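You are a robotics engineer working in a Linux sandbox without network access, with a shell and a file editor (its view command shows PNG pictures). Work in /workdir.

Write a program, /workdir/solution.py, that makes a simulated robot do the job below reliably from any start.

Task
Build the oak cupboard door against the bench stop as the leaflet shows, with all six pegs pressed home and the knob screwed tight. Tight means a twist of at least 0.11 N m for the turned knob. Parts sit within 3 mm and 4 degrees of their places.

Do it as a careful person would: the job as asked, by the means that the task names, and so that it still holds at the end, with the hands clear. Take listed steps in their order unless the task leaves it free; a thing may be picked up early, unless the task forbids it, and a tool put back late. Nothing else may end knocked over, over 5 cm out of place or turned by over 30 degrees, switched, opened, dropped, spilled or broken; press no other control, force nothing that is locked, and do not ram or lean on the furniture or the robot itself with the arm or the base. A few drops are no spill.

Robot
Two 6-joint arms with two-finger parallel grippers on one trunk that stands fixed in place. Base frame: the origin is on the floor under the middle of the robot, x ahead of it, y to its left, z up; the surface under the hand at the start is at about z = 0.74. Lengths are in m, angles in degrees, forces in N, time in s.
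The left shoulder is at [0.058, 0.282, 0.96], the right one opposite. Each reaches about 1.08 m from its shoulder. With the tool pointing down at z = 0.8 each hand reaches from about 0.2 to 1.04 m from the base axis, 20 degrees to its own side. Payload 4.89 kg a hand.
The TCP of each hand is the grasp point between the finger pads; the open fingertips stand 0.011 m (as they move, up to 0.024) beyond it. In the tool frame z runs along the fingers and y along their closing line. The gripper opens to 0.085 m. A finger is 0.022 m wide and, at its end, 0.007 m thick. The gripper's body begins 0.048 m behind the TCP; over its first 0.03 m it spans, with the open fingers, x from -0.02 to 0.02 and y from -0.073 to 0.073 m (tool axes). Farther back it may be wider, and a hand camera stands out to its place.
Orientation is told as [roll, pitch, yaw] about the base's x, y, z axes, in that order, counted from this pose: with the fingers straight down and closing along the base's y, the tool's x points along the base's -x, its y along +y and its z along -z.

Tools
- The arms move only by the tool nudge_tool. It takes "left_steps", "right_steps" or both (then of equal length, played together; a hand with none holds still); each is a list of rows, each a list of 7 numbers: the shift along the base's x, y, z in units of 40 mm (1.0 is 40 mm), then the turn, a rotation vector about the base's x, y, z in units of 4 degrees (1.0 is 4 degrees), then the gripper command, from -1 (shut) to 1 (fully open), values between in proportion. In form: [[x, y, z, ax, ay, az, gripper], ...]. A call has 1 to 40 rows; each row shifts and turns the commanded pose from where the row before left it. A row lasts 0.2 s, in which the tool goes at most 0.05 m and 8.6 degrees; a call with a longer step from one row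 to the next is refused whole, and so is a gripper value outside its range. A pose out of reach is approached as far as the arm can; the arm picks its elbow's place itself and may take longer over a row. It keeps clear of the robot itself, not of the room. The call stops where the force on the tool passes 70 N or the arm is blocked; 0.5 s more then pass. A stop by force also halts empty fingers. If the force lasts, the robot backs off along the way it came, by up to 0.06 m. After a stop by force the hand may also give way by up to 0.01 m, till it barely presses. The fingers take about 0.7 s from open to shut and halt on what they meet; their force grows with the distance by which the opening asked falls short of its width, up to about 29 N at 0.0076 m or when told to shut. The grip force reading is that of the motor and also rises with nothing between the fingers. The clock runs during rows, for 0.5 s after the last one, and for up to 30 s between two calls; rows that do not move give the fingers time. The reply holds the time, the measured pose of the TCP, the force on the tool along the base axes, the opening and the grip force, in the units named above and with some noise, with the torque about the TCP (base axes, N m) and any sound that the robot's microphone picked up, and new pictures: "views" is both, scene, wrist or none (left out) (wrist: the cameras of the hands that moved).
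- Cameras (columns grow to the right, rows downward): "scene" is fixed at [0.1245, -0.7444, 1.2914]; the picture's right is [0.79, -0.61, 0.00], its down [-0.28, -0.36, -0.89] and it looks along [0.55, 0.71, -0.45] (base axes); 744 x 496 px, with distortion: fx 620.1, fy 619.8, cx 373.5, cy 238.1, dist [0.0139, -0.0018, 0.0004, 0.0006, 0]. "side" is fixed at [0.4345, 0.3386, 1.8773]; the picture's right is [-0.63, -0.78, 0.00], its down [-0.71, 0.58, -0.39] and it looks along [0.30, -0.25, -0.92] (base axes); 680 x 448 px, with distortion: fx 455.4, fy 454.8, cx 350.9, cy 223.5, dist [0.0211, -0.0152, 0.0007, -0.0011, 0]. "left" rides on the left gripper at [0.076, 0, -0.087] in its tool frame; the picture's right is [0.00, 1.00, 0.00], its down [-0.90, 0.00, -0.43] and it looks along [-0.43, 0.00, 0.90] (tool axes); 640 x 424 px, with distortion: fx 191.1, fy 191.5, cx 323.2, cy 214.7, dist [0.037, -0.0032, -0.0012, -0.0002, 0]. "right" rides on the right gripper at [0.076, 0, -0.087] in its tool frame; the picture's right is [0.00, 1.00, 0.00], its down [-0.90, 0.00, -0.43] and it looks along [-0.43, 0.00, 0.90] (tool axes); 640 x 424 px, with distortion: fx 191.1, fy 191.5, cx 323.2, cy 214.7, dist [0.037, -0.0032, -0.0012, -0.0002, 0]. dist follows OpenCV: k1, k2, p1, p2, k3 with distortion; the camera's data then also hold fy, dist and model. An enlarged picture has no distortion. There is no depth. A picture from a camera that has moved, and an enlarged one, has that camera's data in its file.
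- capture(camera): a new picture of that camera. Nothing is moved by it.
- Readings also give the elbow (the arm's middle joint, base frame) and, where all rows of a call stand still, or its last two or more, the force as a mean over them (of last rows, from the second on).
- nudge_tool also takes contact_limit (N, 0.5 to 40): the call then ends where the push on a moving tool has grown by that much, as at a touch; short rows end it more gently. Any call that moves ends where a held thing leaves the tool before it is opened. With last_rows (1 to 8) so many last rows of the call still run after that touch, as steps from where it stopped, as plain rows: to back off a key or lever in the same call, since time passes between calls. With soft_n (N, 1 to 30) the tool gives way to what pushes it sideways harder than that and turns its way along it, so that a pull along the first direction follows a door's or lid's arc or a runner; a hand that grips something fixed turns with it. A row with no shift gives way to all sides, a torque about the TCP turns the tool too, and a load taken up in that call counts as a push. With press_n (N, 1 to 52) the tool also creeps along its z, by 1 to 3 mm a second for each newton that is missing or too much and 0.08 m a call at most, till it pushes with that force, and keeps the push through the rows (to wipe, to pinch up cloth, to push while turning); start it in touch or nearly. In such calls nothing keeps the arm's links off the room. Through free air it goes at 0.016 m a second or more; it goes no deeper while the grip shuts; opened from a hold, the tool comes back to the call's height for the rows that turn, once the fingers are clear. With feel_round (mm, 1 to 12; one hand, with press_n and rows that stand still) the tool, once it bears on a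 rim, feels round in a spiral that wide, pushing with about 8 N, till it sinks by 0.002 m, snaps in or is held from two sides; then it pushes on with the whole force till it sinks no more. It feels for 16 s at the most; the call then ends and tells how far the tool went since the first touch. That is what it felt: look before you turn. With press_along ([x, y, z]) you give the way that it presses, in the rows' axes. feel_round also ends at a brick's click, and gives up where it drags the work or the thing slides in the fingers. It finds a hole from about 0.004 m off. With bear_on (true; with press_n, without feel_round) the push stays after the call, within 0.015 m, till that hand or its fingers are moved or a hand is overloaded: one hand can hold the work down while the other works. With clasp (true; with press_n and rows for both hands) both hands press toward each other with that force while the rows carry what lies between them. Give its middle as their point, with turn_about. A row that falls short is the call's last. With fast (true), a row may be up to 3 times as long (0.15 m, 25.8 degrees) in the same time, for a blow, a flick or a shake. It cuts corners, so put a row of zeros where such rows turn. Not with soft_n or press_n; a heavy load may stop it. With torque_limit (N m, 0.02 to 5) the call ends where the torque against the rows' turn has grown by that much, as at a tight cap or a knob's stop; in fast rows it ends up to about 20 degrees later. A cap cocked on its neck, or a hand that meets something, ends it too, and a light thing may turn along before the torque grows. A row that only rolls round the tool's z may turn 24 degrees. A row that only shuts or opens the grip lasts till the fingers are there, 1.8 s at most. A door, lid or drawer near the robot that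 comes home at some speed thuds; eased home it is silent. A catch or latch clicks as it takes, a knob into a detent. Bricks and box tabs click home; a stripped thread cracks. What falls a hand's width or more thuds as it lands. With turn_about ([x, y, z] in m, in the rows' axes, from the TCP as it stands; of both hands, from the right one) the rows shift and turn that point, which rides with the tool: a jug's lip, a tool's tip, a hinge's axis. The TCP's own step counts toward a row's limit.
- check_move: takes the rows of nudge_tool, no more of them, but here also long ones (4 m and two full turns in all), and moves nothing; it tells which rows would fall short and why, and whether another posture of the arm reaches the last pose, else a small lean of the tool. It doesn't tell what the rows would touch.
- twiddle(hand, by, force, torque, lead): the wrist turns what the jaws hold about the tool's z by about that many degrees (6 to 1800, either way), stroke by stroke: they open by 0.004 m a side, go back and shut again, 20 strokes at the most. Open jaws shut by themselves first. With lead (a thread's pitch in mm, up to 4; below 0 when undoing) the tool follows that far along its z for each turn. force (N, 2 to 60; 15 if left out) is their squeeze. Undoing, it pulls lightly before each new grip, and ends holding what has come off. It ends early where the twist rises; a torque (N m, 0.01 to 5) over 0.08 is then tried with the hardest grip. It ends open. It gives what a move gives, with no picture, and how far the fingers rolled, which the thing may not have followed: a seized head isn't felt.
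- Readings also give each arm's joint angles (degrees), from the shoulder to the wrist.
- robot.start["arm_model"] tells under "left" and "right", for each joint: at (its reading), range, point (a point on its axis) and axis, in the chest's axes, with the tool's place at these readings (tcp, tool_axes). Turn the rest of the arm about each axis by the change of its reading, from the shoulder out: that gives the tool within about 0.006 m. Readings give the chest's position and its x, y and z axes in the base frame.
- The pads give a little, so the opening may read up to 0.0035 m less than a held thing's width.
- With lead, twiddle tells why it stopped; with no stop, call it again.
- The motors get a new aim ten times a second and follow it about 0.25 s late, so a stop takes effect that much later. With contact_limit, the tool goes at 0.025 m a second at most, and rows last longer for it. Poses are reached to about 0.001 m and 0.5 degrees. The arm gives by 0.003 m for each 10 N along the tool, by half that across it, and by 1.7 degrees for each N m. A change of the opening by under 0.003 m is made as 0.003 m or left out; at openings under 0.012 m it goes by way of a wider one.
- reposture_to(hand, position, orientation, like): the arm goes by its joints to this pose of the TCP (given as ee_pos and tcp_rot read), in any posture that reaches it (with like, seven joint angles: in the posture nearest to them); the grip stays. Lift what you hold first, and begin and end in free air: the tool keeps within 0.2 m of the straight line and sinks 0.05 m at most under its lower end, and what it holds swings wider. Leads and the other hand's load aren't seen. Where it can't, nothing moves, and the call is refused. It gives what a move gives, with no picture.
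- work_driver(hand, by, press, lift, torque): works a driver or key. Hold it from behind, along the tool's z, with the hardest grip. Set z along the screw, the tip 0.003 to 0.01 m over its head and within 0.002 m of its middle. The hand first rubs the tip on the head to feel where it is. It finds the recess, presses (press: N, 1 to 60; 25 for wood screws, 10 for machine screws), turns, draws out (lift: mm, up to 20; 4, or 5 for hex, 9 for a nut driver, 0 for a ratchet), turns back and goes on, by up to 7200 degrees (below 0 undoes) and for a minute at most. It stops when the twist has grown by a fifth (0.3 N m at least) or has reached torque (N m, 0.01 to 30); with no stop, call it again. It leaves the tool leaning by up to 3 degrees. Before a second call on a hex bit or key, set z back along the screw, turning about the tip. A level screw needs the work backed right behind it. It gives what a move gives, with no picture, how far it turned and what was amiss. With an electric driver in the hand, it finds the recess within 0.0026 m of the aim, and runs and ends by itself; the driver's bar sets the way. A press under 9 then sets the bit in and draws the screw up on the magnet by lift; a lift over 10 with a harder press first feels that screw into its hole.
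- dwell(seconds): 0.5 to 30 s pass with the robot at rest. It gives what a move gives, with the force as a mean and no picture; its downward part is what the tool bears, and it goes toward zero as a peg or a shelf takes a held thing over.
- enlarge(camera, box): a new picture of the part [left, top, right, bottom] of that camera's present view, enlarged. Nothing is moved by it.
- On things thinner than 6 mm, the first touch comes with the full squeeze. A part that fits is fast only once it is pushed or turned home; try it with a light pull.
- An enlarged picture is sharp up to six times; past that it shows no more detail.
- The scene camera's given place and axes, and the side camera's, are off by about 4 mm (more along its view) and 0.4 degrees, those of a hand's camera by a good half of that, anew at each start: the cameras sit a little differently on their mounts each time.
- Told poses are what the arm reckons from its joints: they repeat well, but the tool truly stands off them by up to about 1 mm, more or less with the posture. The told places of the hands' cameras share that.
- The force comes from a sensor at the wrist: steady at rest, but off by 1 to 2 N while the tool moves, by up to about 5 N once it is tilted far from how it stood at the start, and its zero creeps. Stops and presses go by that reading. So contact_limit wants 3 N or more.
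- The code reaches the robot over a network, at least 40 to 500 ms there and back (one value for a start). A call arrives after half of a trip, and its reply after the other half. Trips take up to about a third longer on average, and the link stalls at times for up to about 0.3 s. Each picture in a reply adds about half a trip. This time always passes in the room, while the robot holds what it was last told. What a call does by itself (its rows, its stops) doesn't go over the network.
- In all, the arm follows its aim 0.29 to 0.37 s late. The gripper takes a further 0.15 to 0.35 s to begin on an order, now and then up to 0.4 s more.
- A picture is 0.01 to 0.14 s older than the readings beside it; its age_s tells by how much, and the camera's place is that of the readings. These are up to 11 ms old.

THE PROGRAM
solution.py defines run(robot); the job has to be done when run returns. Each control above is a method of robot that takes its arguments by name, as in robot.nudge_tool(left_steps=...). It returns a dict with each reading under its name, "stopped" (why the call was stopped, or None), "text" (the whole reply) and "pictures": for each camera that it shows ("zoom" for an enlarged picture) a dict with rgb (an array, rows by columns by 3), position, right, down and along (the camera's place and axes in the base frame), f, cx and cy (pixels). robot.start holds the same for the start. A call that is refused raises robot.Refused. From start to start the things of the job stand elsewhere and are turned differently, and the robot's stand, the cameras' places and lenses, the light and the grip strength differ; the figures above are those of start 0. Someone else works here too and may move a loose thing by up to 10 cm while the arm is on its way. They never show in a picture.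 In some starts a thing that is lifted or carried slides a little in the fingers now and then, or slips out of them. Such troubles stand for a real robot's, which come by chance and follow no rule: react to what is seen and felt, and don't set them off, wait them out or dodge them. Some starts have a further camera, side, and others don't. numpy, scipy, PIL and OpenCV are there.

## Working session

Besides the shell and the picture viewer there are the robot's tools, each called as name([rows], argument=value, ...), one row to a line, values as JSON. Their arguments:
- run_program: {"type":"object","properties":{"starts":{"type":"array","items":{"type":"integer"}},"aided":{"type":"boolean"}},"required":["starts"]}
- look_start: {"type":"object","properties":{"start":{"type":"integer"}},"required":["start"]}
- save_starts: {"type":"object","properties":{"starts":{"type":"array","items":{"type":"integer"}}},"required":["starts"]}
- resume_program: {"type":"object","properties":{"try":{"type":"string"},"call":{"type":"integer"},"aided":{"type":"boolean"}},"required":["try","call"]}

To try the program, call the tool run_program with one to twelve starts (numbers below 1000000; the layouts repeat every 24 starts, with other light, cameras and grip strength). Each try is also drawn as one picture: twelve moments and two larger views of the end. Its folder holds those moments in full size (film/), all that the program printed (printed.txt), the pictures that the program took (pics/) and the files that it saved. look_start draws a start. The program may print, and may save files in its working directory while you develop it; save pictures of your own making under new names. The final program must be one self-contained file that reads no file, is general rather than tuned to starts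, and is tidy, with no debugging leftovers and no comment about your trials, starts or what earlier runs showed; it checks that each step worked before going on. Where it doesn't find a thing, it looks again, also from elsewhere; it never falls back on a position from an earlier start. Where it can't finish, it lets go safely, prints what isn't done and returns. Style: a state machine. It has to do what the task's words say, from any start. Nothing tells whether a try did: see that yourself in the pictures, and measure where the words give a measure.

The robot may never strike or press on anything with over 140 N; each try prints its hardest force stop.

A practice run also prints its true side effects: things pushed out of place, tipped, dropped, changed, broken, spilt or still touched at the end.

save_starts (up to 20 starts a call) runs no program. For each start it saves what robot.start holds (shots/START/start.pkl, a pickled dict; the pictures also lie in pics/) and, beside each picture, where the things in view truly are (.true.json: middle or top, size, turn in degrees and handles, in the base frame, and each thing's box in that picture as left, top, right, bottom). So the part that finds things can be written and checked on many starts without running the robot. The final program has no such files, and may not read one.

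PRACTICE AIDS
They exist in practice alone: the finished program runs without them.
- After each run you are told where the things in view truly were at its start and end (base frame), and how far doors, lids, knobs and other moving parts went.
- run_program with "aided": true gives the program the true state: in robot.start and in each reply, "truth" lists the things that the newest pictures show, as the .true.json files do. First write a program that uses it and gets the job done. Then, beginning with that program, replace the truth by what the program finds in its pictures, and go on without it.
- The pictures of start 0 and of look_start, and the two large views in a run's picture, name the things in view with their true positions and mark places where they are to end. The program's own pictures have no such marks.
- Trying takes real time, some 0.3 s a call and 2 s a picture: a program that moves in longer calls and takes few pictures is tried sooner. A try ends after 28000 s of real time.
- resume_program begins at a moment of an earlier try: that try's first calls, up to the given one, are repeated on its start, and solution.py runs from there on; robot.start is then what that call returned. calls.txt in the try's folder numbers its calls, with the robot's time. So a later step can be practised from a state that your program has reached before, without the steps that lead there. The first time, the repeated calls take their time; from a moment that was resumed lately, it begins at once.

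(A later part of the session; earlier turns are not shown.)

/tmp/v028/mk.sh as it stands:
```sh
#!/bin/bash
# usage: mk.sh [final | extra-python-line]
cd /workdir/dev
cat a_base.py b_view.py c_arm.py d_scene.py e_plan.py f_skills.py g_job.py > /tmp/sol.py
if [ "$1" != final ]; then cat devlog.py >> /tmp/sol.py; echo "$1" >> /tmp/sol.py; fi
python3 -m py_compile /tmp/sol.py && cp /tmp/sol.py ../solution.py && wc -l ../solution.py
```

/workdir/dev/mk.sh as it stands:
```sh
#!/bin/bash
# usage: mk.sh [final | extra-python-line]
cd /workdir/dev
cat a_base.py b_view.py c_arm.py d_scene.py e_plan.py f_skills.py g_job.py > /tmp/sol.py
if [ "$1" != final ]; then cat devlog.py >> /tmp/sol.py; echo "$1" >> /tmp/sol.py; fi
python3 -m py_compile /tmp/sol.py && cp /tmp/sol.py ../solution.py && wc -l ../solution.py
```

```bash
cd /workdir/dev; cat g_job.py; cat devlog.py
```

```text
# ------------------------------------------------------------------ the job
class State(enum.Enum):
    SURVEY = "mapping the bench"
    CALIBRATE = "calibrating the cameras"
    MAP = "finding the parts"
    RAILS = "the rails in the hinge stile"
    HINGE_PEGS = "the pegs in the hinge stile"
    BOARDS = "the boards in their grooves"
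    CLOSING_STILE = "the closing stile on the rails"
    CLOSING_PEGS = "the pegs in the closing stile"
    KNOB = "the knob screwed tight"
    SQUARE_UP = "the door against the stop"
    RECOVER = "letting go"
    WITHDRAW = "lifting the hands clear"
    GIVE_UP = "giving up"
    DONE = "done"


STEPS = [State.RAILS, State.HINGE_PEGS, State.BOARDS, State.CLOSING_STILE,
         State.CLOSING_PEGS, State.KNOB, State.SQUARE_UP]
LANES = (0.0, PITCH, -PITCH)
MOST_ACTIONS, MOST_TROUBLES, MOST_TROUBLES_IN_A_ROW = 250, 30, 8


class Job:
    """The state machine. A step's state does one action, chosen by where the parts lie, and
    names the next state; so a step can be taken up again from whatever a mishap leaves."""

    def __init__(self, robot):
        readings = dict(robot.start)
        self.refused, self.scene = robot.Refused, Scene()
        self.planner = Planner(self.scene, [Hand(robot, readings, name) for name in ("left", "right")])
        self.hands = Hands(robot, self.scene, self.planner)
        self.step, self.pictures, self.lost_at = STEPS[0], None, None
        self.troubles = self.in_a_row = self.fruitless_looks = self.pinches = 0
        self.progress, self.skews = 0, []

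    def run(self):
        state = State.SURVEY
        for _ in range(MOST_ACTIONS):
            if state in (State.DONE, State.GIVE_UP):
                break
            if state in STEPS:
                self.step = state
            try:
                state = getattr(self, state.name.lower())()
            except (Trouble, self.refused) as trouble:
                print(f"{state.value}: {trouble}")
                state = self.after_trouble(state)
        if state is State.DONE:
            print("The door is built.")
        else:
            self.give_up()

    def after_trouble(self, state):
        fitted = sum(part.fitted for part in self.scene.parts)
        self.in_a_row = 1 if fitted > self.progress else self.in_a_row + 1
        self.troubles, self.progress = self.troubles + 1, max(fitted, self.progress)
        if self.hands.last_aim:
            self.planner.failed.append(self.hands.last_aim)
        if self.hands.holding:
            self.lost_at = self.hands.holding.hand.aim.point
        self.hands.last_aim = None
        if self.troubles > MOST_TROUBLES or self.in_a_row > MOST_TROUBLES_IN_A_ROW:
            return State.GIVE_UP
        return State.WITHDRAW if state is State.RECOVER else State.RECOVER

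    def recover(self):
        if self.scene.sheet is not None:
            self.hands.let_go()
        return State.SURVEY

    def withdraw(self):
        self.hands.holding = None
        for hand in self.planner.hands:
            if not hand.parked:
                hand.withdraw()
        return State.RECOVER

    def give_up(self):
        try:
            self.recover()
        except (Trouble, self.refused):
            self.withdraw()
        print("Not done:", "; ".join(step.value for step in STEPS[STEPS.index(self.step):]))

    # -------------------------------------------------------------- seeing
    def survey(self):
        self.pictures = self.hands.survey((0, 0.06, -0.06)[(self.in_a_row // 2 + self.fruitless_looks) % 3])
        return State.CALIBRATE if self.scene.stop is None else State.MAP

    def calibrate(self):
        """Calibrates both cameras on the closing stile, and makes both hands agree on the hinge stile."""
        scene, (first, second) = self.scene, self.planner.hands
        self.pictures.find_fixtures()
        self.pictures.find_stiles()
        self.hands.calibrate(first, scene.loose("stile")[0])
        scene.hinge.pose = self.hands.locate_hinge(first)
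        self.hands.calibrate(second, scene.loose("stile")[0])
        second.offset[:2] = (scene.hinge.pose - self.hands.locate_hinge(second))[:2, 3]
        scene.stop = scene.door
        self.pictures.find_fixtures()
        return State.MAP

    def map(self):
        self.pictures.find_all(self.lost_at)
        missing = self.scene.missing()
        if missing and self.fruitless_looks < 2:
            print("Looking again for:", ", ".join(missing))
            self.fruitless_looks += 1
            self.hands.let_go()
            return State.SURVEY
        self.fruitless_looks = 0
        return self.step

    # -------------------------------------------------------------- moving parts about
    def lay_aside(self, part, useful=lambda: True):
        """Takes the part to a free place; if no grip fits, makes room round it."""
        carry = self.planner.lay_aside(part, self.planner.grips(part), useful)
        others = sorted((other for other in self.scene.loose() if other is not part), key=part.distance)
        for other in others[:3]:
            if not carry and part.distance(other) < 0.04:
                carry = self.planner.lay_aside(other, self.planner.grips(other))
        stroke = None if carry else self.planner.shove(part)
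        if carry:
            self.hands.lay(carry)
        elif stroke:
            self.hands.shove(part, stroke)
        else:
            raise Trouble(f"no hand gets at the {part.kind}")

    def in_the_way(self, part, y, half_width):
        """The loose parts in a lane of the door, and those that lie askew anywhere."""
        lane = Block(self.scene.door, (-DOOR_DEEP, y - half_width, 0), (WIDTH, y + half_width, 0.1))
        return [other for other in self.scene.loose()
                if other is not part and (other.askew or lane.distance(other.points).min() < 0)]

    def best_carry(self, parts, goals, suits=None):
        """The best carry of one of the parts to one of the goals. If there is none, a part is
        moved to where it is handier, and the step has to ask again."""
        if not parts:
            raise Trouble("a part for this step was not found")

        def plan(part):
            firm = [grip for grip in self.planner.grips(part) if grip.cost < MAKESHIFT]
            return self.planner.carry(firm, goals(part), suits)

        carry = min(filter(None, map(plan, parts)), key=lambda c: c.cost, default=None)
        if not carry:
            part = max(parts, key=lambda p: bool(self.planner.grips(p)))
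            self.lay_aside(part, lambda: plan(part))
        return carry

    def line_up(self, seats, start, half_width):
        """Works towards having one of the parts in a clear lane before one of its seats
        (x, y, yaw in the door's frame). Gives that part and seat once it is so."""
        scene = self.scene
        if not seats:
            raise Trouble("a part for this step was not found")

        def lined_up(part, seat):
            x, y, yaw = scene.in_door(part.pose)
            return (not part.askew and start - 0.015 < x < seat[0] + 0.005
                    and abs(y - seat[1]) < 0.012 and abs(wrap(yaw - seat[2])) < 8)

        options = [(part, seat, self.in_the_way(part, seat[1], half_width)) for part, seat in seats]
        part, seat, blockers = min(options, key=lambda o: (not lined_up(*o[:2]), len(o[2])))
        if blockers:
            self.lay_aside(max(blockers, key=lambda p: (p.points[:, 2].max() * p.askew, bool(self.planner.grips(p)))))
        elif lined_up(part, seat):
            return part, seat
        else:
            free = [(part, seat) for part, seat, blockers in options if not blockers]
            carry = self.best_carry(list(dict(free)),
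                                    lambda p: [scene.on_door(start, *seat[1:]) for part, seat in free if part is p])
            if carry:
                self.hands.lay(carry)
        return None, None

    # -------------------------------------------------------------- the leaflet's steps
    def rails(self):
        scene = self.scene
        taken = [round(scene.in_door(rail.pose)[1] / PITCH) * PITCH for rail in scene.fitted("rail")]
        if len(taken) == len(LANES):
            return State.HINGE_PEGS
        for rail, side in itertools.product(scene.loose("rail"), (1, -1)):
            if side not in rail.grooves:
                seen = None if rail.askew else self.hands.sees_groove(rail, side)
                if seen is None:
                    self.lay_aside(rail)
                    rail.grooves = {}
                else:
                    rail.grooves[side] = seen
                return State.RAILS
        # A groove has to face each neighbouring lane, and no other way.
        free = [y for y in LANES if y not in taken]
        if (collections.Counter(sum(rail.grooves.values()) for rail in scene.loose("rail"))
                - collections.Counter(1 + (y == 0) for y in free)):
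            for rail in scene.loose("rail"):
                rail.grooves = {}
            raise Trouble("the grooves that were seen do not add up")
        seats = [(rail, (-RAIL_BODY / 2, y, yaw)) for rail in scene.loose("rail") for y in free
                 for yaw, left in ((0, 1), (180, -1)) if (rail.grooves[left], rail.grooves[-left]) == (y <= 0, y >= 0)]
        rail, seat = self.line_up(seats, -0.11, 0.05)
        if rail:
            self.hands.slide(rail, seat, -RAIL_LEN / 2, seat[0])
            self.hands.inspect(rail, seat)
        return State.RAILS

    def peg(self, stile):
        """One action on the stile's pegs; tells whether all three are home."""
        scene, depth = self.scene, 0.013
        holes = [hole for hole in peg_holes(stile) if not any(peg.stands_at(hole) for peg in scene.fitted("peg"))]
        for peg, hole in itertools.product(scene.loose("peg"), holes):
            if peg.stands_at(hole):
                self.hands.press_peg(peg, hole)
                return False
        if holes:
            goals = [upright(holes[0] + (SHAPES["peg"].foot - depth) * UP, spin) for spin in range(0, 360, 20)]
            carry = self.best_carry(scene.loose("peg"), lambda peg: goals)
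            if carry:
                self.hands.stand_peg(carry, stile, depth)
        return not holes

    def hinge_pegs(self):
        return State.BOARDS if self.peg(self.scene.hinge) else State.HINGE_PEGS

    def boards(self):
        scene = self.scene
        rails = sorted(scene.tenon_places())
        counts = [sum(scene.in_door(board.pose)[1] * side > 0 for board in scene.fitted("board")) for side in (-1, 1)]
        row = min(counts)
        if row == 3:
            return State.CLOSING_STILE
        seats = [(board, (-WIDTH * (row + 0.5), (rails[bay] + rails[bay + 1]) / 2, yaw))
                 for board in scene.loose("board") for bay in (0, 1) if counts[bay] == row for yaw in (90, -90)]
        board, seat = self.line_up(seats, -0.175, 0.055)
        entry = -RAIL_BODY - WIDTH / 2
        if board and scene.in_door(board.pose)[0] < entry + 0.005:
            self.hands.slide(board, seat, entry, min(seat[0] - 0.024, -0.07))
        elif board:
            self.hands.push(board, seat, 0.03)
            self.hands.inspect(board, (seat[0], math.copysign(PITCH / 2, seat[1]), seat[2]))
        return State.BOARDS

    def closing_stile(self):
        scene = self.scene
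        if scene.closing:
            return State.CLOSING_PEGS if self.frame_is_true() else State.CLOSING_STILE
        errors = np.array([wrap(y, PITCH) for y in scene.tenon_places()])
        entry = WIDTH / -2 - (RAIL_LEN + RAIL_BODY) / 2
        stile, seat = self.line_up([(stile, (STILE_SEAT[0], (errors.min() + errors.max()) / 2, 90))
                                    for stile in scene.loose("stile")], -0.18, 0.155)
        if stile and scene.in_door(stile.pose)[0] > entry + 0.005:
            self.hands.push(stile, seat, FULL_GAP)
            self.hands.inspect(stile, STILE_SEAT)
        elif stile and max(np.ptp(errors), *np.abs(errors)) > 0.0016 and self.pinches < 4 + 2 * self.in_a_row:
            worst, self.pinches = np.argmax(np.abs(errors)), self.pinches + 1
            self.hands.straighten(scene.fitted("rail")[worst], scene.tenon_places()[worst] - errors[worst])
            scene.refit([self.hands.view_door(-0.1, 0)])
        elif stile:
            self.hands.slide(stile, seat, entry, entry + 0.009)
        return State.CLOSING_STILE

    def frame_is_true(self):
        """Tells whether the frame is square and closed; if it is not, pushes the closing stile to make it so."""
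        stile = self.scene.closing
        x, y, _ = self.scene.in_door(stile.pose)
        if abs(y) > 0.0015 and len(self.skews) < 5:
            beyond = 0.6 * sum(abs(skew) for skew in self.skews if skew * y > 0)
            self.skews.append(y)
            self.hands.push_along(stile, math.copysign(1, y), min(beyond, 0.003))
        elif abs(x - STILE_SEAT[0]) <= HOME_WITHIN:
            return True
        self.hands.push(stile, STILE_SEAT, 0.05)
        self.hands.inspect(stile, STILE_SEAT)
        return False

    def closing_pegs(self):
        return State.KNOB if self.peg(self.scene.closing) else State.CLOSING_PEGS

    def knob(self):
        seat = knob_seat(self.scene.closing)
        if self.scene.fitted("knob"):
            return State.SQUARE_UP
        for knob in self.scene.loose("knob"):
            if knob.stands_at(seat):
                if self.hands.tighten(knob):
                    self.hands.check_knob_down(knob, seat)
                return State.KNOB

        def suits(grip, aim):
            return abs(aim.tilt) + abs(aim.lean) < 2 and grip.hand.slack(Aim(aim.point, aim.yaw - FIRST_TURN)) > 0

        goals = [upright(seat, spin) for spin in range(0, 360, 20)]
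        carry = self.best_carry(self.scene.loose("knob"), lambda knob: goals, suits)
        if carry:
            self.hands.start_knob(carry, self.scene.closing)
        return State.KNOB

    def square_up(self):
        """Pushes the finished door against the stop, looks it over and takes the hands away."""
        scene, stile = self.scene, self.scene.closing
        self.hands.push(stile, STILE_SEAT, 0.05)
        self.hands.inspect(stile, STILE_SEAT)
        while not self.frame_is_true():
            pass
        x, y, yaw = scene.in_door(scene.stop)
        if x > 0.0015 or max(abs(y), abs(scene.in_door(stile.pose)[1])) > 0.0025 or abs(yaw) > 1:
            raise Trouble("the door does not lie square against the stop")
        self.hands.let_go()
        return State.DONE


def run(robot):
    Job(robot).run()

# ---- dev only
import pickle as _pk, time as _tm, traceback as _tb, os as _os
class _Logged:
    def __init__(s, robot):
        s._r = robot; s.start = robot.start; s.Refused = robot.Refused; s.n = 0; s.f = open('trace.txt', 'w'); s.t0 = _tm.time()
    def __getattr__(s, name):
        fn = getattr(s._r, name)
        def call(**kw):
            t = _tm.time(); r = fn(**kw); s.n += 1
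            o = {k: v for k, v in kw.items() if not k.endswith('_steps') and k != 'views'}
            line = f'#{s.n} {name} {o}'
            for h in ('left', 'right'):
                if h + '_steps' in kw or kw.get('hand') == h:
                    if h + '_steps' in kw:
                        a = np.array(kw[h + '_steps']); line += f' {h[0].upper()} n{len(a)} d{np.round(a[:, :3].sum(0) * 40, 1).tolist()} g{a[-1, 6]:.2f}'
                    line += f" -> {r[h + '_ee_pos']} {r[h + '_tcp_rot']} F{r[h + '_wrist_force']} T{r[h + '_ft_torque']} gap {r[h + '_finger_gap']}"
            if 'time' in r: line += f" t={r['time']}"
            if r.get('stopped'): line += f" STOP {r['stopped']}"
            extra = [l for l in r['text'].split('\n') if not l.startswith(('time', 'left_', 'right_', 'chest', 'left joints', 'right joints', 'stopped in row')) and 'times; it has' not in l]
            if extra: line += ' || ' + ' / '.join(extra)
            s.f.write(line + f' ({_tm.time() - t:.1f}s)\n'); s.f.flush()
            return r
        return call
_run = run
_print = print
_L = [None]
def log(*a):
    _L[0].f.write('>> ' + ' '.join(str(x) for x in a) + '\n'); _L[0].f.flush()
def _show(p):
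    return f'({p[0,3]*1000:.1f} {p[1,3]*1000:.1f} {(p[2,3]-BENCH)*1000:.1f} y{yaw_of(p):.1f} p{-math.degrees(math.asin(np.clip(p[2,0],-1,1))):.0f} r{math.degrees(math.asin(np.clip(p[2,1],-1,1))):.0f})'
def _hooks(job_box):
    global print
    def print(*a):
        _print(*a); log('!!', *a)
    enlarge = Hand.enlarge
    def enl(h, part):
        v = enlarge(h, part); v.n = _L[0].n
        _pk.dump(dict(png=cv2.imencode('.jpg', v.rgb, [cv2.IMWRITE_JPEG_QUALITY, 98, cv2.IMWRITE_JPEG_SAMPLING_FACTOR, cv2.IMWRITE_JPEG_SAMPLING_FACTOR_444])[1], f=v.f, centre=v.centre, told=v.told, told_tool=v.told_tool, gap=v.gap, hand=h.name), open(f'v{v.n:04d}.pkl', 'wb'))
        return v
    Hand.enlarge = enl
    init = Fit.__init__; fits = []; quiet = [False]
    def fit(s, views, shape, pose, *a, **k):
        init(s, views, shape, pose, *a, **k)
        if not quiet[0]:
            kind = next((n for D in (SHAPES, IN_HAND, {'peg': PEG_HEAD}) for n, sh in D.items() if sh.points is shape.points), 'edge')
            fits.append((tuple(v.n for v in views), kind, pose, s.pose))
            log('fit', kind, 'v', views[0].n, _show(s.pose), 'd', np.round((s.pose - pose)[:3, 3] * 1000, 1).tolist(), ' '.join(f'{n[0]}{s.share(n):.2f}' for n in np.unique(s.names)))
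    Fit.__init__ = fit
    find_all = Survey.find_all; weigh = Survey.weigh; accept = Survey.accept; sc = []
    def wg(s, part, *a, **k):
        quiet[0] = True
        r = weigh(s, part, *a, **k); quiet[0] = False; part.score = r; return r
    Survey.weigh = wg
    def fa(s, lost):
        job_box[0].dump(f's{s.views[0].n:04d}'); t = _tm.time(); find_all(s, lost)
        log('found', f'{_tm.time()-t:.1f}s', ' '.join(f'{p.kind}{_show(p.pose)}{getattr(p,"score",0):.2f}' for p in s.scene.parts if not p.fitted), 'missing', dict(s.scene.missing()))
    Survey.find_all = fa
    def dump(job, name):
        sc = job.scene; shp = lambda p: None if p.shape is SHAPES[p.kind] else 'edge'
        _pk.dump(dict(parts=[(p.kind, p.pose, p.fitted, p.grooves, shp(p)) for p in sc.parts], stop=sc.stop, bench=sc.bench, sheet=sc.sheet, sheet_wide=sc.sheet_wide, lost_at=job.lost_at, step=job.step.name,
                      views=[v.n for v in job.pictures.views] if job.pictures else [], fits=fits,
                      hands={h.name: (h.mount, h.offset, h.bench_tint, h.bench_light, h.opening) for h in job.planner.hands}), open(name + '.pkl', 'wb'))
    Job.dump = dump
    for st in State:
        name = st.name.lower()
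        if hasattr(Job, name):
            def wrapped(job, fn=getattr(Job, name), name=name):
                job_box[0] = job
                log('STATE', name, f'real {_tm.time() - _L[0].t0:.0f}')
                if job.scene.stop is not None: job.dump(f'j{_L[0].n:04d}')
                if name == globals().get('STOP_AT') or (name == 'rails' and globals().get('STOP_AT') == 'grooves' and all(len(r.grooves) == 2 for r in job.scene.loose('rail'))): return State.DONE
                return fn(job)
            setattr(Job, name, wrapped)
    for name in ('reach', 'lay', 'stand_peg', 'start_knob'):
        def wr(s, x, *a, fn=getattr(Hands, name), name=name):
            g = x if name == 'reach' else x.grip
            log(name, g.part.kind, g.hand.name, _show(g.part.pose), 'aim', np.round(g.aim.angles).tolist(), f'gap {g.gap:.3f} cost {x.cost:.2f}', '' if name == 'reach' else f'to {_show(x.goal)} {np.round(x.aim.angles).tolist()}')
            return fn(s, x, *a)
        setattr(Hands, name, wr)
    sg = Eyes.sees_groove
    def sgr(s, rail, side):
        r = sg(s, rail, side); log('groove', _show(rail.pose), side, r); return r
    Eyes.sees_groove = sgr
def run(robot):
    _L[0] = _Logged(robot); box = [None]; _hooks(box)
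    try:
        _run(_L[0])
    except Exception:
        log(_tb.format_exc()); raise
    finally:
        log(f'END real {_tm.time() - _L[0].t0:.0f}')
        if box[0]: box[0].dump('end')
```

```bash
cd /workdir/dev; ./mk.sh ""
```

```text
2222 ../solution.py
```

run_program(starts=[18,28,29,30,31,32,33,34,35,36,37,38])

```text
start 18: the program ran to its end; ended at 1316 s after 514 calls; force stops 0; side effects: none; picture: runs/031_start18/film.png
truly, at the start (base frame, m): closing stile middle [0.702, 0.143, 0.755], turned -157.0 degrees; end rail middle [1.04, 0.417, 0.75], turned -169.0 degrees; middle rail middle [0.713, 0.286, 0.75], turned -83.0 degrees; end rail middle [0.754, 0.532, 0.75], turned -79.0 degrees; tongued board middle [0.626, -0.091, 0.75], turned 55.0 degrees; tongued board middle [0.595, -0.314, 0.75], turned 99.0 degrees; tongued board middle [0.826, -0.229, 0.75], turned -4.0 degrees; tongued board middle [0.698, -0.336, 0.75], turned 84.0 degrees; tongued board middle [0.748, -0.029, 0.75], turned -89.0 degrees; tongued board middle [0.914, -0.345, 0.75], turned 33.0 degrees; joint peg middle [0.838, 0.404, 0.762], turned -92.0 degrees; joint peg middle [0.743, 0.387, 0.747], turned 72.0 degrees; joint peg middle [0.936, 0.167, 0.747], turned -114.0 degrees; joint peg middle [0.88, 0.402, 0.762], turned -92.0 degrees; joint peg middle [0.878, 0.357, 0.762], turned -92.0 degrees; joint peg middle [0.859, 0.253, 0.747], turned -163.0 degrees
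truly, at the end (base frame, m): closing stile middle [0.719, 0.05, 0.755], turned 90.0 degrees; end rail middle [0.8, 0.175, 0.75], turned -90.0 degrees; middle rail middle [0.8, 0.05, 0.75], turned -90.0 degrees; end rail middle [0.8, -0.075, 0.75], turned 90.0 degrees; tongued board middle [0.84, -0.013, 0.75], turned 90.0 degrees; tongued board middle [0.8, -0.012, 0.75], turned 90.0 degrees; tongued board middle [0.8, 0.113, 0.75], turned -90.0 degrees; tongued board middle [0.76, -0.012, 0.75], turned 90.0 degrees; tongued board middle [0.84, 0.112, 0.75], turned -90.0 degrees; tongued board middle [0.76, 0.113, 0.75], turned -90.0 degrees; joint peg middle [0.876, 0.175, 0.76], turned -94.0 degrees; joint peg middle [0.876, -0.075, 0.76], turned 97.0 degrees; joint peg middle [0.724, -0.075, 0.76], turned 122.0 degrees; joint peg middle [0.724, 0.05, 0.76], turned -93.0 degrees; joint peg middle [0.876, 0.05, 0.76], turned -92.0 degrees; joint peg middle [0.724, 0.175, 0.76], turned -163.0 degrees
the rails in the hinge stile: the rail was pushed aside and has to be looked for
the pegs in the closing stile: the peg was pushed aside and has to be looked for
The door is built.

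start 28: the program ran to its end; ended at 1203 s after 470 calls; force stops 0; side effects: none; picture: runs/031_start28/film.png
truly, at the start (base frame, m): closing stile middle [0.62, 0.046, 0.755], turned 91.0 degrees; end rail middle [0.603, 0.466, 0.75], turned -11.0 degrees; middle rail middle [0.746, 0.022, 0.75], turned 44.0 degrees; end rail middle [0.806, 0.535, 0.75], turned -5.0 degrees; tongued board middle [0.615, -0.232, 0.75], turned 130.0 degrees; tongued board middle [0.663, -0.493, 0.75], turned 95.0 degrees; tongued board middle [0.718, -0.208, 0.75], turned -84.0 degrees; tongued board middle [0.678, -0.362, 0.75], turned 60.0 degrees; tongued board middle [0.858, -0.172, 0.75], turned -81.0 degrees; tongued board middle [0.805, -0.302, 0.75], turned 99.0 degrees; joint peg middle [0.829, 0.385, 0.762], turned -90.0 degrees; joint peg middle [0.757, 0.328, 0.747], turned -134.0 degrees; joint peg middle [0.693, 0.177, 0.747], turned -171.0 degrees; joint peg middle [1.069, 0.286, 0.747], turned 116.0 degrees; joint peg middle [1.012, 0.318, 0.747], turned 112.0 degrees; joint peg middle [0.822, 0.135, 0.747], turned 120.0 degrees
truly, at the end (base frame, m): closing stile middle [0.719, 0.051, 0.755], turned 90.0 degrees; end rail middle [0.8, -0.075, 0.75], turned 90.0 degrees; middle rail middle [0.8, 0.051, 0.75], turned -90.0 degrees; end rail middle [0.8, 0.176, 0.75], turned -90.0 degrees; tongued board middle [0.8, -0.012, 0.75], turned 90.0 degrees; tongued board middle [0.76, 0.113, 0.75], turned 90.0 degrees; tongued board middle [0.84, -0.013, 0.75], turned -90.0 degrees; tongued board middle [0.76, -0.012, 0.75], turned 90.0 degrees; tongued board middle [0.84, 0.113, 0.75], turned -90.0 degrees; tongued board middle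 [0.8, 0.113, 0.75], turned 90.0 degrees; joint peg middle [0.876, 0.05, 0.76], turned -90.0 degrees; joint peg middle [0.876, 0.175, 0.76], turned -130.0 degrees; joint peg middle [0.876, -0.075, 0.76], turned -139.0 degrees; joint peg middle [0.724, -0.074, 0.76], turned 81.0 degrees; joint peg middle [0.724, 0.176, 0.76], turned 99.0 degrees; joint peg middle [0.724, 0.051, 0.76], turned 61.0 degrees
The door is built.

start 29: the program ran to its end; ended at 1012 s after 458 calls; force stops 0; side effects: none; picture: runs/031_start29/film.png
truly, at the start (base frame, m): closing stile middle [0.482, 0.089, 0.755], turned 91.0 degrees; end rail middle [0.639, 0.024, 0.75], turned 157.0 degrees; middle rail middle [0.572, 0.326, 0.75], turned -69.0 degrees; end rail middle [0.579, 0.504, 0.75], turned -36.0 degrees; tongued board middle [0.52, -0.195, 0.75], turned 86.0 degrees; tongued board middle [0.59, -0.493, 0.75], turned 79.0 degrees; tongued board middle [0.599, -0.183, 0.75], turned -70.0 degrees; tongued board middle [0.582, -0.327, 0.75], turned -83.0 degrees; tongued board middle [0.708, -0.242, 0.75], turned -84.0 degrees; tongued board middle [0.82, -0.372, 0.75], turned -30.0 degrees; joint peg middle [0.701, 0.443, 0.747], turned 23.0 degrees; joint peg middle [0.705, 0.325, 0.762], turned -99.0 degrees; joint peg middle [0.698, 0.28, 0.762], turned -99.0 degrees; joint peg middle [0.766, 0.43, 0.747], turned -128.0 degrees; joint peg middle [0.747, 0.318, 0.762], turned -99.0 degrees; joint peg middle [0.815, 0.296, 0.747], turned -170.0 degrees
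truly, at the end (base frame, m): closing stile middle [0.619, 0.051, 0.755], turned 90.0 degrees; end rail middle [0.7, -0.074, 0.75], turned 90.0 degrees; middle rail middle [0.7, 0.051, 0.75], turned -90.0 degrees; end rail middle [0.7, 0.176, 0.75], turned -90.0 degrees; tongued board middle [0.74, 0.114, 0.75], turned 90.0 degrees; tongued board middle [0.66, 0.113, 0.75], turned 90.0 degrees; tongued board middle [0.74, -0.011, 0.75], turned -90.0 degrees; tongued board middle [0.7, 0.113, 0.75], turned -90.0 degrees; tongued board middle [0.7, -0.011, 0.75], turned -90.0 degrees; tongued board middle [0.66, -0.012, 0.75], turned -90.0 degrees; joint peg middle [0.624, 0.051, 0.76], turned 23.0 degrees; joint peg middle [0.776, 0.176, 0.76], turned -99.0 degrees; joint peg middle [0.776, 0.051, 0.76], turned -99.0 degrees; joint peg middle [0.624, 0.176, 0.76], turned -120.0 degrees; joint peg middle [0.776, -0.074, 0.76], turned -99.0 degrees; joint peg middle [0.624, -0.074, 0.76], turned 32.0 degrees
the rails in the hinge stile: the rail did not come down on the bench
the boards in their grooves: stopped in row 5 (right hand): the held thing left the tool; the commanded pose is now the measured one
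The door is built.

start 30: the program ran to its end; ended at 1161 s after 480 calls; force stops 0; side effects: none; picture: runs/031_start30/film.png
truly, at the start (base frame, m): closing stile middle [0.496, 0.115, 0.755], turned 95.0 degrees; end rail middle [0.637, 0.584, 0.75], turned -88.0 degrees; middle rail middle [0.653, 0.116, 0.75], turned -42.0 degrees; end rail middle [0.577, 0.335, 0.75], turned 76.0 degrees; tongued board middle [0.473, -0.137, 0.75], turned -87.0 degrees; tongued board middle [0.605, -0.377, 0.75], turned 2.0 degrees; tongued board middle [0.598, -0.078, 0.75], turned 60.0 degrees; tongued board middle [0.567, -0.223, 0.75], turned 65.0 degrees; tongued board middle [0.764, -0.143, 0.75], turned -82.0 degrees; tongued board middle [0.791, -0.365, 0.75], turned -139.0 degrees; joint peg middle [0.729, 0.435, 0.762], turned -90.0 degrees; joint peg middle [0.689, 0.452, 0.747], turned -118.0 degrees; joint peg middle [0.729, 0.345, 0.762], turned -90.0 degrees; joint peg middle [0.858, 0.454, 0.747], turned 61.0 degrees; joint peg middle [0.823, 0.392, 0.747], turned -130.0 degrees; joint peg middle [0.935, 0.383, 0.747], turned -99.0 degrees
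truly, at the end (base frame, m): closing stile middle [0.619, 0.1, 0.755], turned 90.0 degrees; end rail middle [0.7, -0.025, 0.75], turned 90.0 degrees; middle rail middle [0.7, 0.1, 0.75], turned -90.0 degrees; end rail middle [0.7, 0.225, 0.75], turned -90.0 degrees; tongued board middle [0.7, 0.037, 0.75], turned -90.0 degrees; tongued board middle [0.66, 0.037, 0.75], turned -90.0 degrees; tongued board middle [0.74, 0.037, 0.75], turned 90.0 degrees; tongued board middle [0.7, 0.162, 0.75], turned 90.0 degrees; tongued board middle [0.74, 0.163, 0.75], turned -90.0 degrees; tongued board middle [0.66, 0.162, 0.75], turned -90.0 degrees; joint peg middle [0.776, -0.025, 0.76], turned -90.0 degrees; joint peg middle [0.624, -0.025, 0.76], turned -149.0 degrees; joint peg middle [0.776, 0.1, 0.76], turned -89.0 degrees; joint peg middle [0.776, 0.225, 0.76], turned 60.0 degrees; joint peg middle [0.624, 0.1, 0.76], turned 30.0 degrees; joint peg middle [0.624, 0.225, 0.76], turned -76.0 degrees
the rails in the hinge stile: stopped in row 13 (left hand): the held thing left the tool; the commanded pose is now the measured one
The door is built.

start 31: the program ran to its end; ended at 1153 s after 520 calls; force stops 0; side effects: none; picture: runs/031_start31/film.png
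truly, at the start (base frame, m): closing stile middle [0.492, 0.023, 0.755], turned 92.0 degrees; end rail middle [0.568, 0.341, 0.75], turned -86.0 degrees; middle rail middle [0.589, 0.256, 0.75], turned -94.0 degrees; end rail middle [0.661, 0.51, 0.75], turned -74.0 degrees; tongued board middle [0.514, -0.211, 0.75], turned -163.0 degrees; tongued board middle [0.549, -0.369, 0.75], turned -98.0 degrees; tongued board middle [0.718, 0.004, 0.75], turned -92.0 degrees; tongued board middle [0.626, -0.36, 0.75], turned -102.0 degrees; tongued board middle [0.667, -0.173, 0.75], turned 73.0 degrees; tongued board middle [0.721, -0.338, 0.75], turned -110.0 degrees; joint peg middle [0.687, 0.381, 0.747], turned -110.0 degrees; joint peg middle [0.729, 0.34, 0.762], turned -90.0 degrees; joint peg middle [0.625, 0.107, 0.747], turned 144.0 degrees; joint peg middle [0.786, 0.431, 0.747], turned 155.0 degrees; joint peg middle [0.942, 0.334, 0.747], turned 34.0 degrees; joint peg middle [0.826, 0.306, 0.747], turned -26.0 degrees
truly, at the end (base frame, m): closing stile middle [0.619, 0.049, 0.755], turned 90.0 degrees; end rail middle [0.7, 0.174, 0.75], turned -90.0 degrees; middle rail middle [0.7, 0.049, 0.75], turned -90.0 degrees; end rail middle [0.7, -0.076, 0.75], turned 90.0 degrees; tongued board middle [0.74, -0.013, 0.75], turned 90.0 degrees; tongued board middle [0.66, 0.111, 0.75], turned -90.0 degrees; tongued board middle [0.7, -0.013, 0.75], turned 90.0 degrees; tongued board middle [0.66, -0.014, 0.75], turned -90.0 degrees; tongued board middle [0.74, 0.112, 0.75], turned 90.0 degrees; tongued board middle [0.7, 0.112, 0.75], turned -90.0 degrees; joint peg middle [0.624, 0.049, 0.76], turned -100.0 degrees; joint peg middle [0.776, 0.05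, 0.76], turned -91.0 degrees; joint peg middle [0.776, -0.076, 0.76], turned 96.0 degrees; joint peg middle [0.624, -0.076, 0.76], turned 124.0 degrees; joint peg middle [0.776, 0.175, 0.76], turned 41.0 degrees; joint peg middle [0.624, 0.174, 0.76], turned -34.0 degrees
the rails in the hinge stile: stopped in row 13 (left hand): the held thing left the tool; the commanded pose is now the measured one
the closing stile on the rails: stopped in row 8 (right hand): the held thing left the tool; the commanded pose is now the measured one
The door is built.

start 32: the program ran to its end; ended at 1121 s after 488 calls; force stops 0; side effects: none; picture: runs/031_start32/film.png
truly, at the start (base frame, m): closing stile middle [0.565, 0.061, 0.755], turned -74.0 degrees; end rail middle [0.606, 0.306, 0.75], turned -109.0 degrees; middle rail middle [0.72, 0.056, 0.75], turned -42.0 degrees; end rail middle [0.64, 0.494, 0.75], turned 155.0 degrees; tongued board middle [0.583, -0.183, 0.75], turned -107.0 degrees; tongued board middle [0.571, -0.384, 0.75], turned -99.0 degrees; tongued board middle [0.678, -0.252, 0.75], turned -90.0 degrees; tongued board middle [0.684, -0.442, 0.75], turned 109.0 degrees; tongued board middle [0.756, -0.222, 0.75], turned -72.0 degrees; tongued board middle [0.819, -0.335, 0.75], turned -148.0 degrees; joint peg middle [0.794, 0.481, 0.747], turned -59.0 degrees; joint peg middle [0.709, 0.382, 0.747], turned -3.0 degrees; joint peg middle [0.779, 0.295, 0.762], turned -90.0 degrees; joint peg middle [0.915, 0.416, 0.747], turned -157.0 degrees; joint peg middle [0.86, 0.419, 0.747], turned 98.0 degrees; joint peg middle [0.75, 0.19, 0.747], turned 84.0 degrees
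truly, at the end (base frame, m): closing stile middle [0.669, 0.051, 0.755], turned 90.0 degrees; end rail middle [0.75, 0.176, 0.75], turned -90.0 degrees; middle rail middle [0.75, 0.051, 0.75], turned 90.0 degrees; end rail middle [0.75, -0.074, 0.75], turned 90.0 degrees; tongued board middle [0.789, -0.011, 0.75], turned -90.0 degrees; tongued board middle [0.709, -0.011, 0.75], turned -90.0 degrees; tongued board middle [0.749, -0.011, 0.75], turned -90.0 degrees; tongued board middle [0.71, 0.114, 0.75], turned 90.0 degrees; tongued board middle [0.79, 0.114, 0.75], turned -90.0 degrees; tongued board middle [0.75, 0.114, 0.75], turned 90.0 degrees; joint peg middle [0.674, 0.051, 0.76], turned -80.0 degrees; joint peg middle [0.826, -0.074, 0.76], turned 80.0 degrees; joint peg middle [0.826, 0.051, 0.76], turned -91.0 degrees; joint peg middle [0.674, -0.074, 0.76], turned -176.0 degrees; joint peg middle [0.674, 0.176, 0.76], turned 100.0 degrees; joint peg middle [0.826, 0.176, 0.76], turned 121.0 degrees
the rails in the hinge stile: the rail is not where it was
the pegs in the hinge stile: the peg is not where it was
The door is built.

start 33: the program ran to its end; ended at 1493 s after 534 calls; force stops 0; side effects: none; picture: runs/031_start33/film.png
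truly, at the start (base frame, m): closing stile middle [0.741, -0.024, 0.755], turned 93.0 degrees; end rail middle [0.686, 0.267, 0.75], turned -145.0 degrees; middle rail middle [0.604, 0.065, 0.75], turned 20.0 degrees; end rail middle [0.731, 0.534, 0.75], turned 28.0 degrees; tongued board middle [0.614, -0.208, 0.75], turned 52.0 degrees; tongued board middle [0.675, -0.36, 0.75], turned 131.0 degrees; tongued board middle [0.718, -0.242, 0.75], turned -89.0 degrees; tongued board middle [0.872, -0.511, 0.75], turned 21.0 degrees; tongued board middle [0.833, -0.219, 0.75], turned 103.0 degrees; tongued board middle [0.949, -0.339, 0.75], turned 145.0 degrees; joint peg middle [0.952, 0.434, 0.747], turned -35.0 degrees; joint peg middle [0.933, 0.165, 0.747], turned -56.0 degrees; joint peg middle [0.828, 0.173, 0.747], turned 51.0 degrees; joint peg middle [0.84, 0.388, 0.747], turned -66.0 degrees; joint peg middle [1.07, 0.207, 0.747], turned -64.0 degrees; joint peg middle [0.908, 0.249, 0.747], turned -38.0 degrees
truly, at the end (base frame, m): closing stile middle [0.719, -0.001, 0.755], turned 90.0 degrees; end rail middle [0.8, 0.124, 0.75], turned -90.0 degrees; middle rail middle [0.8, -0.001, 0.75], turned 90.0 degrees; end rail middle [0.8, -0.126, 0.75], turned 90.0 degrees; tongued board middle [0.841, -0.063, 0.75], turned 90.0 degrees; tongued board middle [0.8, 0.061, 0.75], turned 90.0 degrees; tongued board middle [0.84, 0.062, 0.75], turned -90.0 degrees; tongued board middle [0.76, 0.061, 0.75], turned -90.0 degrees; tongued board middle [0.801, -0.064, 0.75], turned 90.0 degrees; tongued board middle [0.761, -0.064, 0.75], turned 90.0 degrees; joint peg middle [0.876, 0.124, 0.76], turned 80.0 degrees; joint peg middle [0.724, -0.001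, 0.76], turned -117.0 degrees; joint peg middle [0.876, -0.001, 0.76], turned 83.0 degrees; joint peg middle [0.876, -0.126, 0.76], turned 100.0 degrees; joint peg middle [0.724, 0.124, 0.76], turned -85.0 degrees; joint peg middle [0.724, -0.126, 0.76], turned 16.0 degrees
the boards in their grooves: stopped in row 8 (right hand): the held thing left the tool; the commanded pose is now the measured one
the pegs in the closing stile: the peg was pushed aside and has to be looked for
the pegs in the closing stile: the peg was pushed aside and has to be looked for
The door is built.

start 34: the program ran to its end; ended at 975 s after 415 calls; force stops 0; side effects: none; picture: runs/031_start34/film.png
truly, at the start (base frame, m): closing stile middle [0.52, 0.138, 0.755], turned -63.0 degrees; end rail middle [0.528, 0.346, 0.75], turned 91.0 degrees; middle rail middle [0.857, 0.351, 0.75], turned 22.0 degrees; end rail middle [0.486, 0.441, 0.75], turned -69.0 degrees; tongued board middle [0.498, -0.074, 0.75], turned -97.0 degrees; tongued board middle [0.483, -0.295, 0.75], turned -78.0 degrees; tongued board middle [0.57, -0.186, 0.75], turned -97.0 degrees; tongued board middle [0.576, -0.363, 0.75], turned -173.0 degrees; tongued board middle [0.624, -0.098, 0.75], turned -1.0 degrees; tongued board middle [0.781, -0.265, 0.75], turned -166.0 degrees; joint peg middle [0.726, 0.534, 0.747], turned -176.0 degrees; joint peg middle [0.64, 0.423, 0.747], turned -19.0 degrees; joint peg middle [0.678, 0.293, 0.762], turned -93.0 degrees; joint peg middle [0.739, 0.447, 0.747], turned -118.0 degrees; joint peg middle [0.723, 0.336, 0.762], turned -93.0 degrees; joint peg middle [0.72, 0.291, 0.762], turned -93.0 degrees
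truly, at the end (base frame, m): closing stile middle [0.569, 0.05, 0.755], turned 90.0 degrees; end rail middle [0.65, -0.075, 0.75], turned 90.0 degrees; middle rail middle [0.65, 0.05, 0.75], turned 90.0 degrees; end rail middle [0.65, 0.175, 0.75], turned -90.0 degrees; tongued board middle [0.69, -0.013, 0.75], turned -90.0 degrees; tongued board middle [0.65, 0.112, 0.75], turned -90.0 degrees; tongued board middle [0.65, -0.013, 0.75], turned -90.0 degrees; tongued board middle [0.61, 0.113, 0.75], turned 90.0 degrees; tongued board middle [0.69, 0.112, 0.75], turned -90.0 degrees; tongued board middle [0.61, -0.012, 0.75], turned 90.0 degrees; joint peg middle [0.574, -0.075, 0.76], turned -180.0 degrees; joint peg middle [0.574, 0.05, 0.76], turned -20.0 degrees; joint peg middle [0.726, -0.075, 0.76], turned -94.0 degrees; joint peg middle [0.574, 0.175, 0.76], turned -120.0 degrees; joint peg middle [0.726, 0.175, 0.76], turned -94.0 degrees; joint peg middle [0.726, 0.05, 0.76], turned -93.0 degrees
The door is built.

start 35: the program ran to its end; ended at 1085 s after 424 calls; force stops 0; side effects: none; picture: runs/031_start35/film.png
truly, at the start (base frame, m): closing stile middle [0.454, -0.087, 0.755], turned 92.0 degrees; end rail middle [0.519, 0.19, 0.75], turned -98.0 degrees; middle rail middle [0.594, 0.007, 0.75], turned 27.0 degrees; end rail middle [0.638, 0.429, 0.75], turned 54.0 degrees; tongued board middle [0.486, -0.304, 0.75], turned 127.0 degrees; tongued board middle [0.493, -0.463, 0.75], turned -103.0 degrees; tongued board middle [0.637, -0.149, 0.75], turned -28.0 degrees; tongued board middle [0.582, -0.379, 0.75], turned -90.0 degrees; tongued board middle [0.686, -0.266, 0.75], turned -82.0 degrees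; tongued board middle [0.671, -0.468, 0.75], turned -118.0 degrees; joint peg middle [0.665, 0.319, 0.762], turned -91.0 degrees; joint peg middle [0.664, 0.274, 0.762], turned -91.0 degrees; joint peg middle [0.81, 0.087, 0.747], turned 58.0 degrees; joint peg middle [0.783, 0.282, 0.747], turned 151.0 degrees; joint peg middle [0.893, 0.122, 0.747], turned -20.0 degrees; joint peg middle [0.763, 0.141, 0.747], turned -142.0 degrees
truly, at the end (base frame, m): closing stile middle [0.569, -0.05, 0.755], turned 90.0 degrees; end rail middle [0.65, 0.075, 0.75], turned -90.0 degrees; middle rail middle [0.65, -0.051, 0.75], turned -90.0 degrees; end rail middle [0.65, -0.176, 0.75], turned 90.0 degrees; tongued board middle [0.69, -0.113, 0.75], turned 90.0 degrees; tongued board middle [0.61, -0.113, 0.75], turned -90.0 degrees; tongued board middle [0.65, -0.113, 0.75], turned -90.0 degrees; tongued board middle [0.65, 0.012, 0.75], turned -90.0 degrees; tongued board middle [0.69, 0.012, 0.75], turned -90.0 degrees; tongued board middle [0.61, 0.012, 0.75], turned -90.0 degrees; joint peg middle [0.726, -0.176, 0.76], turned -90.0 degrees; joint peg middle [0.726, -0.051, 0.76], turned -91.0 degrees; joint peg middle [0.574, 0.075, 0.76], turned 97.0 degrees; joint peg middle [0.574, -0.175, 0.76], turned 137.0 degrees; joint peg middle [0.574, -0.05, 0.76], turned -21.0 degrees; joint peg middle [0.726, 0.074, 0.76], turned -135.0 degrees
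The door is built.

start 36: the program ran to its end; ended at 1206 s after 525 calls; force stops 0; side effects: none; picture: runs/031_start36/film.png
truly, at the start (base frame, m): closing stile middle [0.635, 0.09, 0.755], turned 93.0 degrees; end rail middle [0.662, 0.293, 0.75], turned -88.0 degrees; middle rail middle [0.779, -0.021, 0.75], turned 171.0 degrees; end rail middle [0.821, 0.489, 0.75], turned 110.0 degrees; tongued board middle [0.617, -0.224, 0.75], turned -71.0 degrees; tongued board middle [0.724, -0.546, 0.75], turned -124.0 degrees; tongued board middle [0.714, -0.236, 0.75], turned -101.0 degrees; tongued board middle [0.65, -0.374, 0.75], turned -87.0 degrees; tongued board middle [0.807, -0.217, 0.75], turned 82.0 degrees; tongued board middle [0.757, -0.402, 0.75], turned -98.0 degrees; joint peg middle [0.701, 0.382, 0.747], turned -105.0 degrees; joint peg middle [0.829, 0.29, 0.762], turned -90.0 degrees; joint peg middle [0.833, 0.175, 0.747], turned -109.0 degrees; joint peg middle [1.03, 0.372, 0.747], turned -40.0 degrees; joint peg middle [0.908, 0.34, 0.747], turned -89.0 degrees; joint peg middle [0.91, 0.189, 0.747], turned -106.0 degrees
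truly, at the end (base frame, m): closing stile middle [0.719, 0.0, 0.755], turned 90.0 degrees; end rail middle [0.8, 0.125, 0.75], turned -90.0 degrees; middle rail middle [0.8, 0.0, 0.75], turned 90.0 degrees; end rail middle [0.8, -0.125, 0.75], turned 90.0 degrees; tongued board middle [0.839, -0.062, 0.75], turned -90.0 degrees; tongued board middle [0.76, 0.062, 0.75], turned -90.0 degrees; tongued board middle [0.84, 0.063, 0.75], turned -90.0 degrees; tongued board middle [0.8, 0.063, 0.75], turned -90.0 degrees; tongued board middle [0.799, -0.062, 0.75], turned 90.0 degrees; tongued board middle [0.759, -0.063, 0.75], turned -90.0 degrees; joint peg middle [0.876, -0.125, 0.76], turned -180.0 degrees; joint peg middle [0.876, 0.125, 0.76], turned -91.0 degrees; joint peg middle [0.876, 0.0, 0.76], turned -3.0 degrees; joint peg middle [0.724, 0.0, 0.76], turned 40.0 degrees; joint peg middle [0.724, 0.125, 0.76], turned -132.0 degrees; joint peg middle [0.724, -0.125, 0.76], turned -121.0 degrees
the rails in the hinge stile: stopped in row 11 (left hand): the held thing left the tool; the commanded pose is now the measured one
the pegs in the hinge stile: the peg is not where it was
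The door is built.

start 37: the program ran to its end; ended at 1176 s after 524 calls; force stops 0; side effects: none; picture: runs/031_start37/film.png
truly, at the start (base frame, m): closing stile middle [0.647, -0.137, 0.755], turned -172.0 degrees; end rail middle [0.63, 0.02, 0.75], turned -24.0 degrees; middle rail middle [0.635, 0.165, 0.75], turned -90.0 degrees; end rail middle [0.623, 0.29, 0.75], turned -1.0 degrees; tongued board middle [0.57, -0.266, 0.75], turned 164.0 degrees; tongued board middle [0.567, -0.419, 0.75], turned -126.0 degrees; tongued board middle [0.665, -0.288, 0.75], turned -89.0 degrees; tongued board middle [0.68, -0.465, 0.75], turned -102.0 degrees; tongued board middle [0.746, -0.253, 0.75], turned -121.0 degrees; tongued board middle [0.777, -0.504, 0.75], turned -118.0 degrees; joint peg middle [0.687, 0.318, 0.747], turned -13.0 degrees; joint peg middle [0.731, 0.265, 0.747], turned -90.0 degrees; joint peg middle [0.716, 0.05, 0.747], turned 109.0 degrees; joint peg middle [0.827, 0.297, 0.762], turned -84.0 degrees; joint peg middle [0.831, 0.252, 0.762], turned -84.0 degrees; joint peg middle [0.821, 0.179, 0.747], turned -105.0 degrees
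truly, at the end (base frame, m): closing stile middle [0.669, -0.05, 0.755], turned 90.0 degrees; end rail middle [0.75, 0.075, 0.75], turned -90.0 degrees; middle rail middle [0.75, -0.05, 0.75], turned -90.0 degrees; end rail middle [0.75, -0.176, 0.75], turned 90.0 degrees; tongued board middle [0.791, -0.113, 0.75], turned 90.0 degrees; tongued board middle [0.751, 0.013, 0.75], turned -90.0 degrees; tongued board middle [0.791, 0.013, 0.75], turned -90.0 degrees; tongued board middle [0.711, -0.113, 0.75], turned -90.0 degrees; tongued board middle [0.751, -0.113, 0.75], turned -90.0 degrees; tongued board middle [0.711, 0.012, 0.75], turned -90.0 degrees; joint peg middle [0.674, -0.05, 0.76], turned 41.0 degrees; joint peg middle [0.674, 0.075, 0.76], turned -81.0 degrees; joint peg middle [0.826, -0.176, 0.76], turned 81.0 degrees; joint peg middle [0.826, 0.074, 0.76], turned -84.0 degrees; joint peg middle [0.826, -0.051, 0.76], turned -85.0 degrees; joint peg middle [0.839, 0.186, 0.747], turned -94.0 degrees
the pegs in the closing stile: the peg was pushed aside and has to be looked for
the pegs in the closing stile: no hand gets at the peg
the pegs in the closing stile: no hand gets at the peg
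the pegs in the closing stile: no hand gets at the peg
the pegs in the closing stile: no hand gets at the peg
the pegs in the closing stile: no hand gets at the peg
the pegs in the closing stile: no hand gets at the peg
the pegs in the closing stile: no hand gets at the peg
the pegs in the closing stile: no hand gets at the peg
Not done: the pegs in the closing stile; the knob screwed tight; the door against the stop

start 38: the program ran to its end; ended at 1142 s after 467 calls; force stops 0; side effects: none; picture: runs/031_start38/film.png
truly, at the start (base frame, m): closing stile middle [0.661, -0.017, 0.755], turned 103.0 degrees; end rail middle [0.662, 0.24, 0.75], turned -81.0 degrees; middle rail middle [0.685, 0.165, 0.75], turned -90.0 degrees; end rail middle [0.704, 0.364, 0.75], turned 121.0 degrees; tongued board middle [0.636, -0.26, 0.75], turned -91.0 degrees; tongued board middle [0.589, -0.437, 0.75], turned 97.0 degrees; tongued board middle [0.735, -0.341, 0.75], turned 87.0 degrees; tongued board middle [0.676, -0.507, 0.75], turned 106.0 degrees; tongued board middle [0.772, -0.213, 0.75], turned -83.0 degrees; tongued board middle [0.925, -0.486, 0.75], turned 168.0 degrees; joint peg middle [0.844, 0.36, 0.747], turned 117.0 degrees; joint peg middle [0.79, 0.228, 0.747], turned -107.0 degrees; joint peg middle [0.782, 0.094, 0.747], turned 90.0 degrees; joint peg middle [0.98, 0.354, 0.747], turned -111.0 degrees; joint peg middle [1.044, 0.253, 0.747], turned 162.0 degrees; joint peg middle [0.983, 0.106, 0.747], turned -48.0 degrees
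truly, at the end (base frame, m): closing stile middle [0.719, -0.05, 0.755], turned 90.0 degrees; end rail middle [0.8, 0.075, 0.75], turned -90.0 degrees; middle rail middle [0.8, -0.049, 0.75], turned -90.0 degrees; end rail middle [0.8, -0.175, 0.75], turned 90.0 degrees; tongued board middle [0.841, -0.112, 0.75], turned -90.0 degrees; tongued board middle [0.8, 0.013, 0.75], turned 90.0 degrees; tongued board middle [0.801, -0.112, 0.75], turned 90.0 degrees; tongued board middle [0.761, -0.113, 0.75], turned 90.0 degrees; tongued board middle [0.84, 0.013, 0.75], turned -90.0 degrees; tongued board middle [0.76, 0.013, 0.75], turned 90.0 degrees; joint peg middle [0.724, 0.075, 0.76], turned 123.0 degrees; joint peg middle [0.724, -0.175, 0.76], turned -177.0 degrees; joint peg middle [0.876, -0.049, 0.76], turned 122.0 degrees; joint peg middle [0.724, -0.05, 0.76], turned -121.0 degrees; joint peg middle [0.876, 0.076, 0.76], turned 79.0 degrees; joint peg middle [0.876, -0.174, 0.76], turned 179.0 degrees
The door is built.
```

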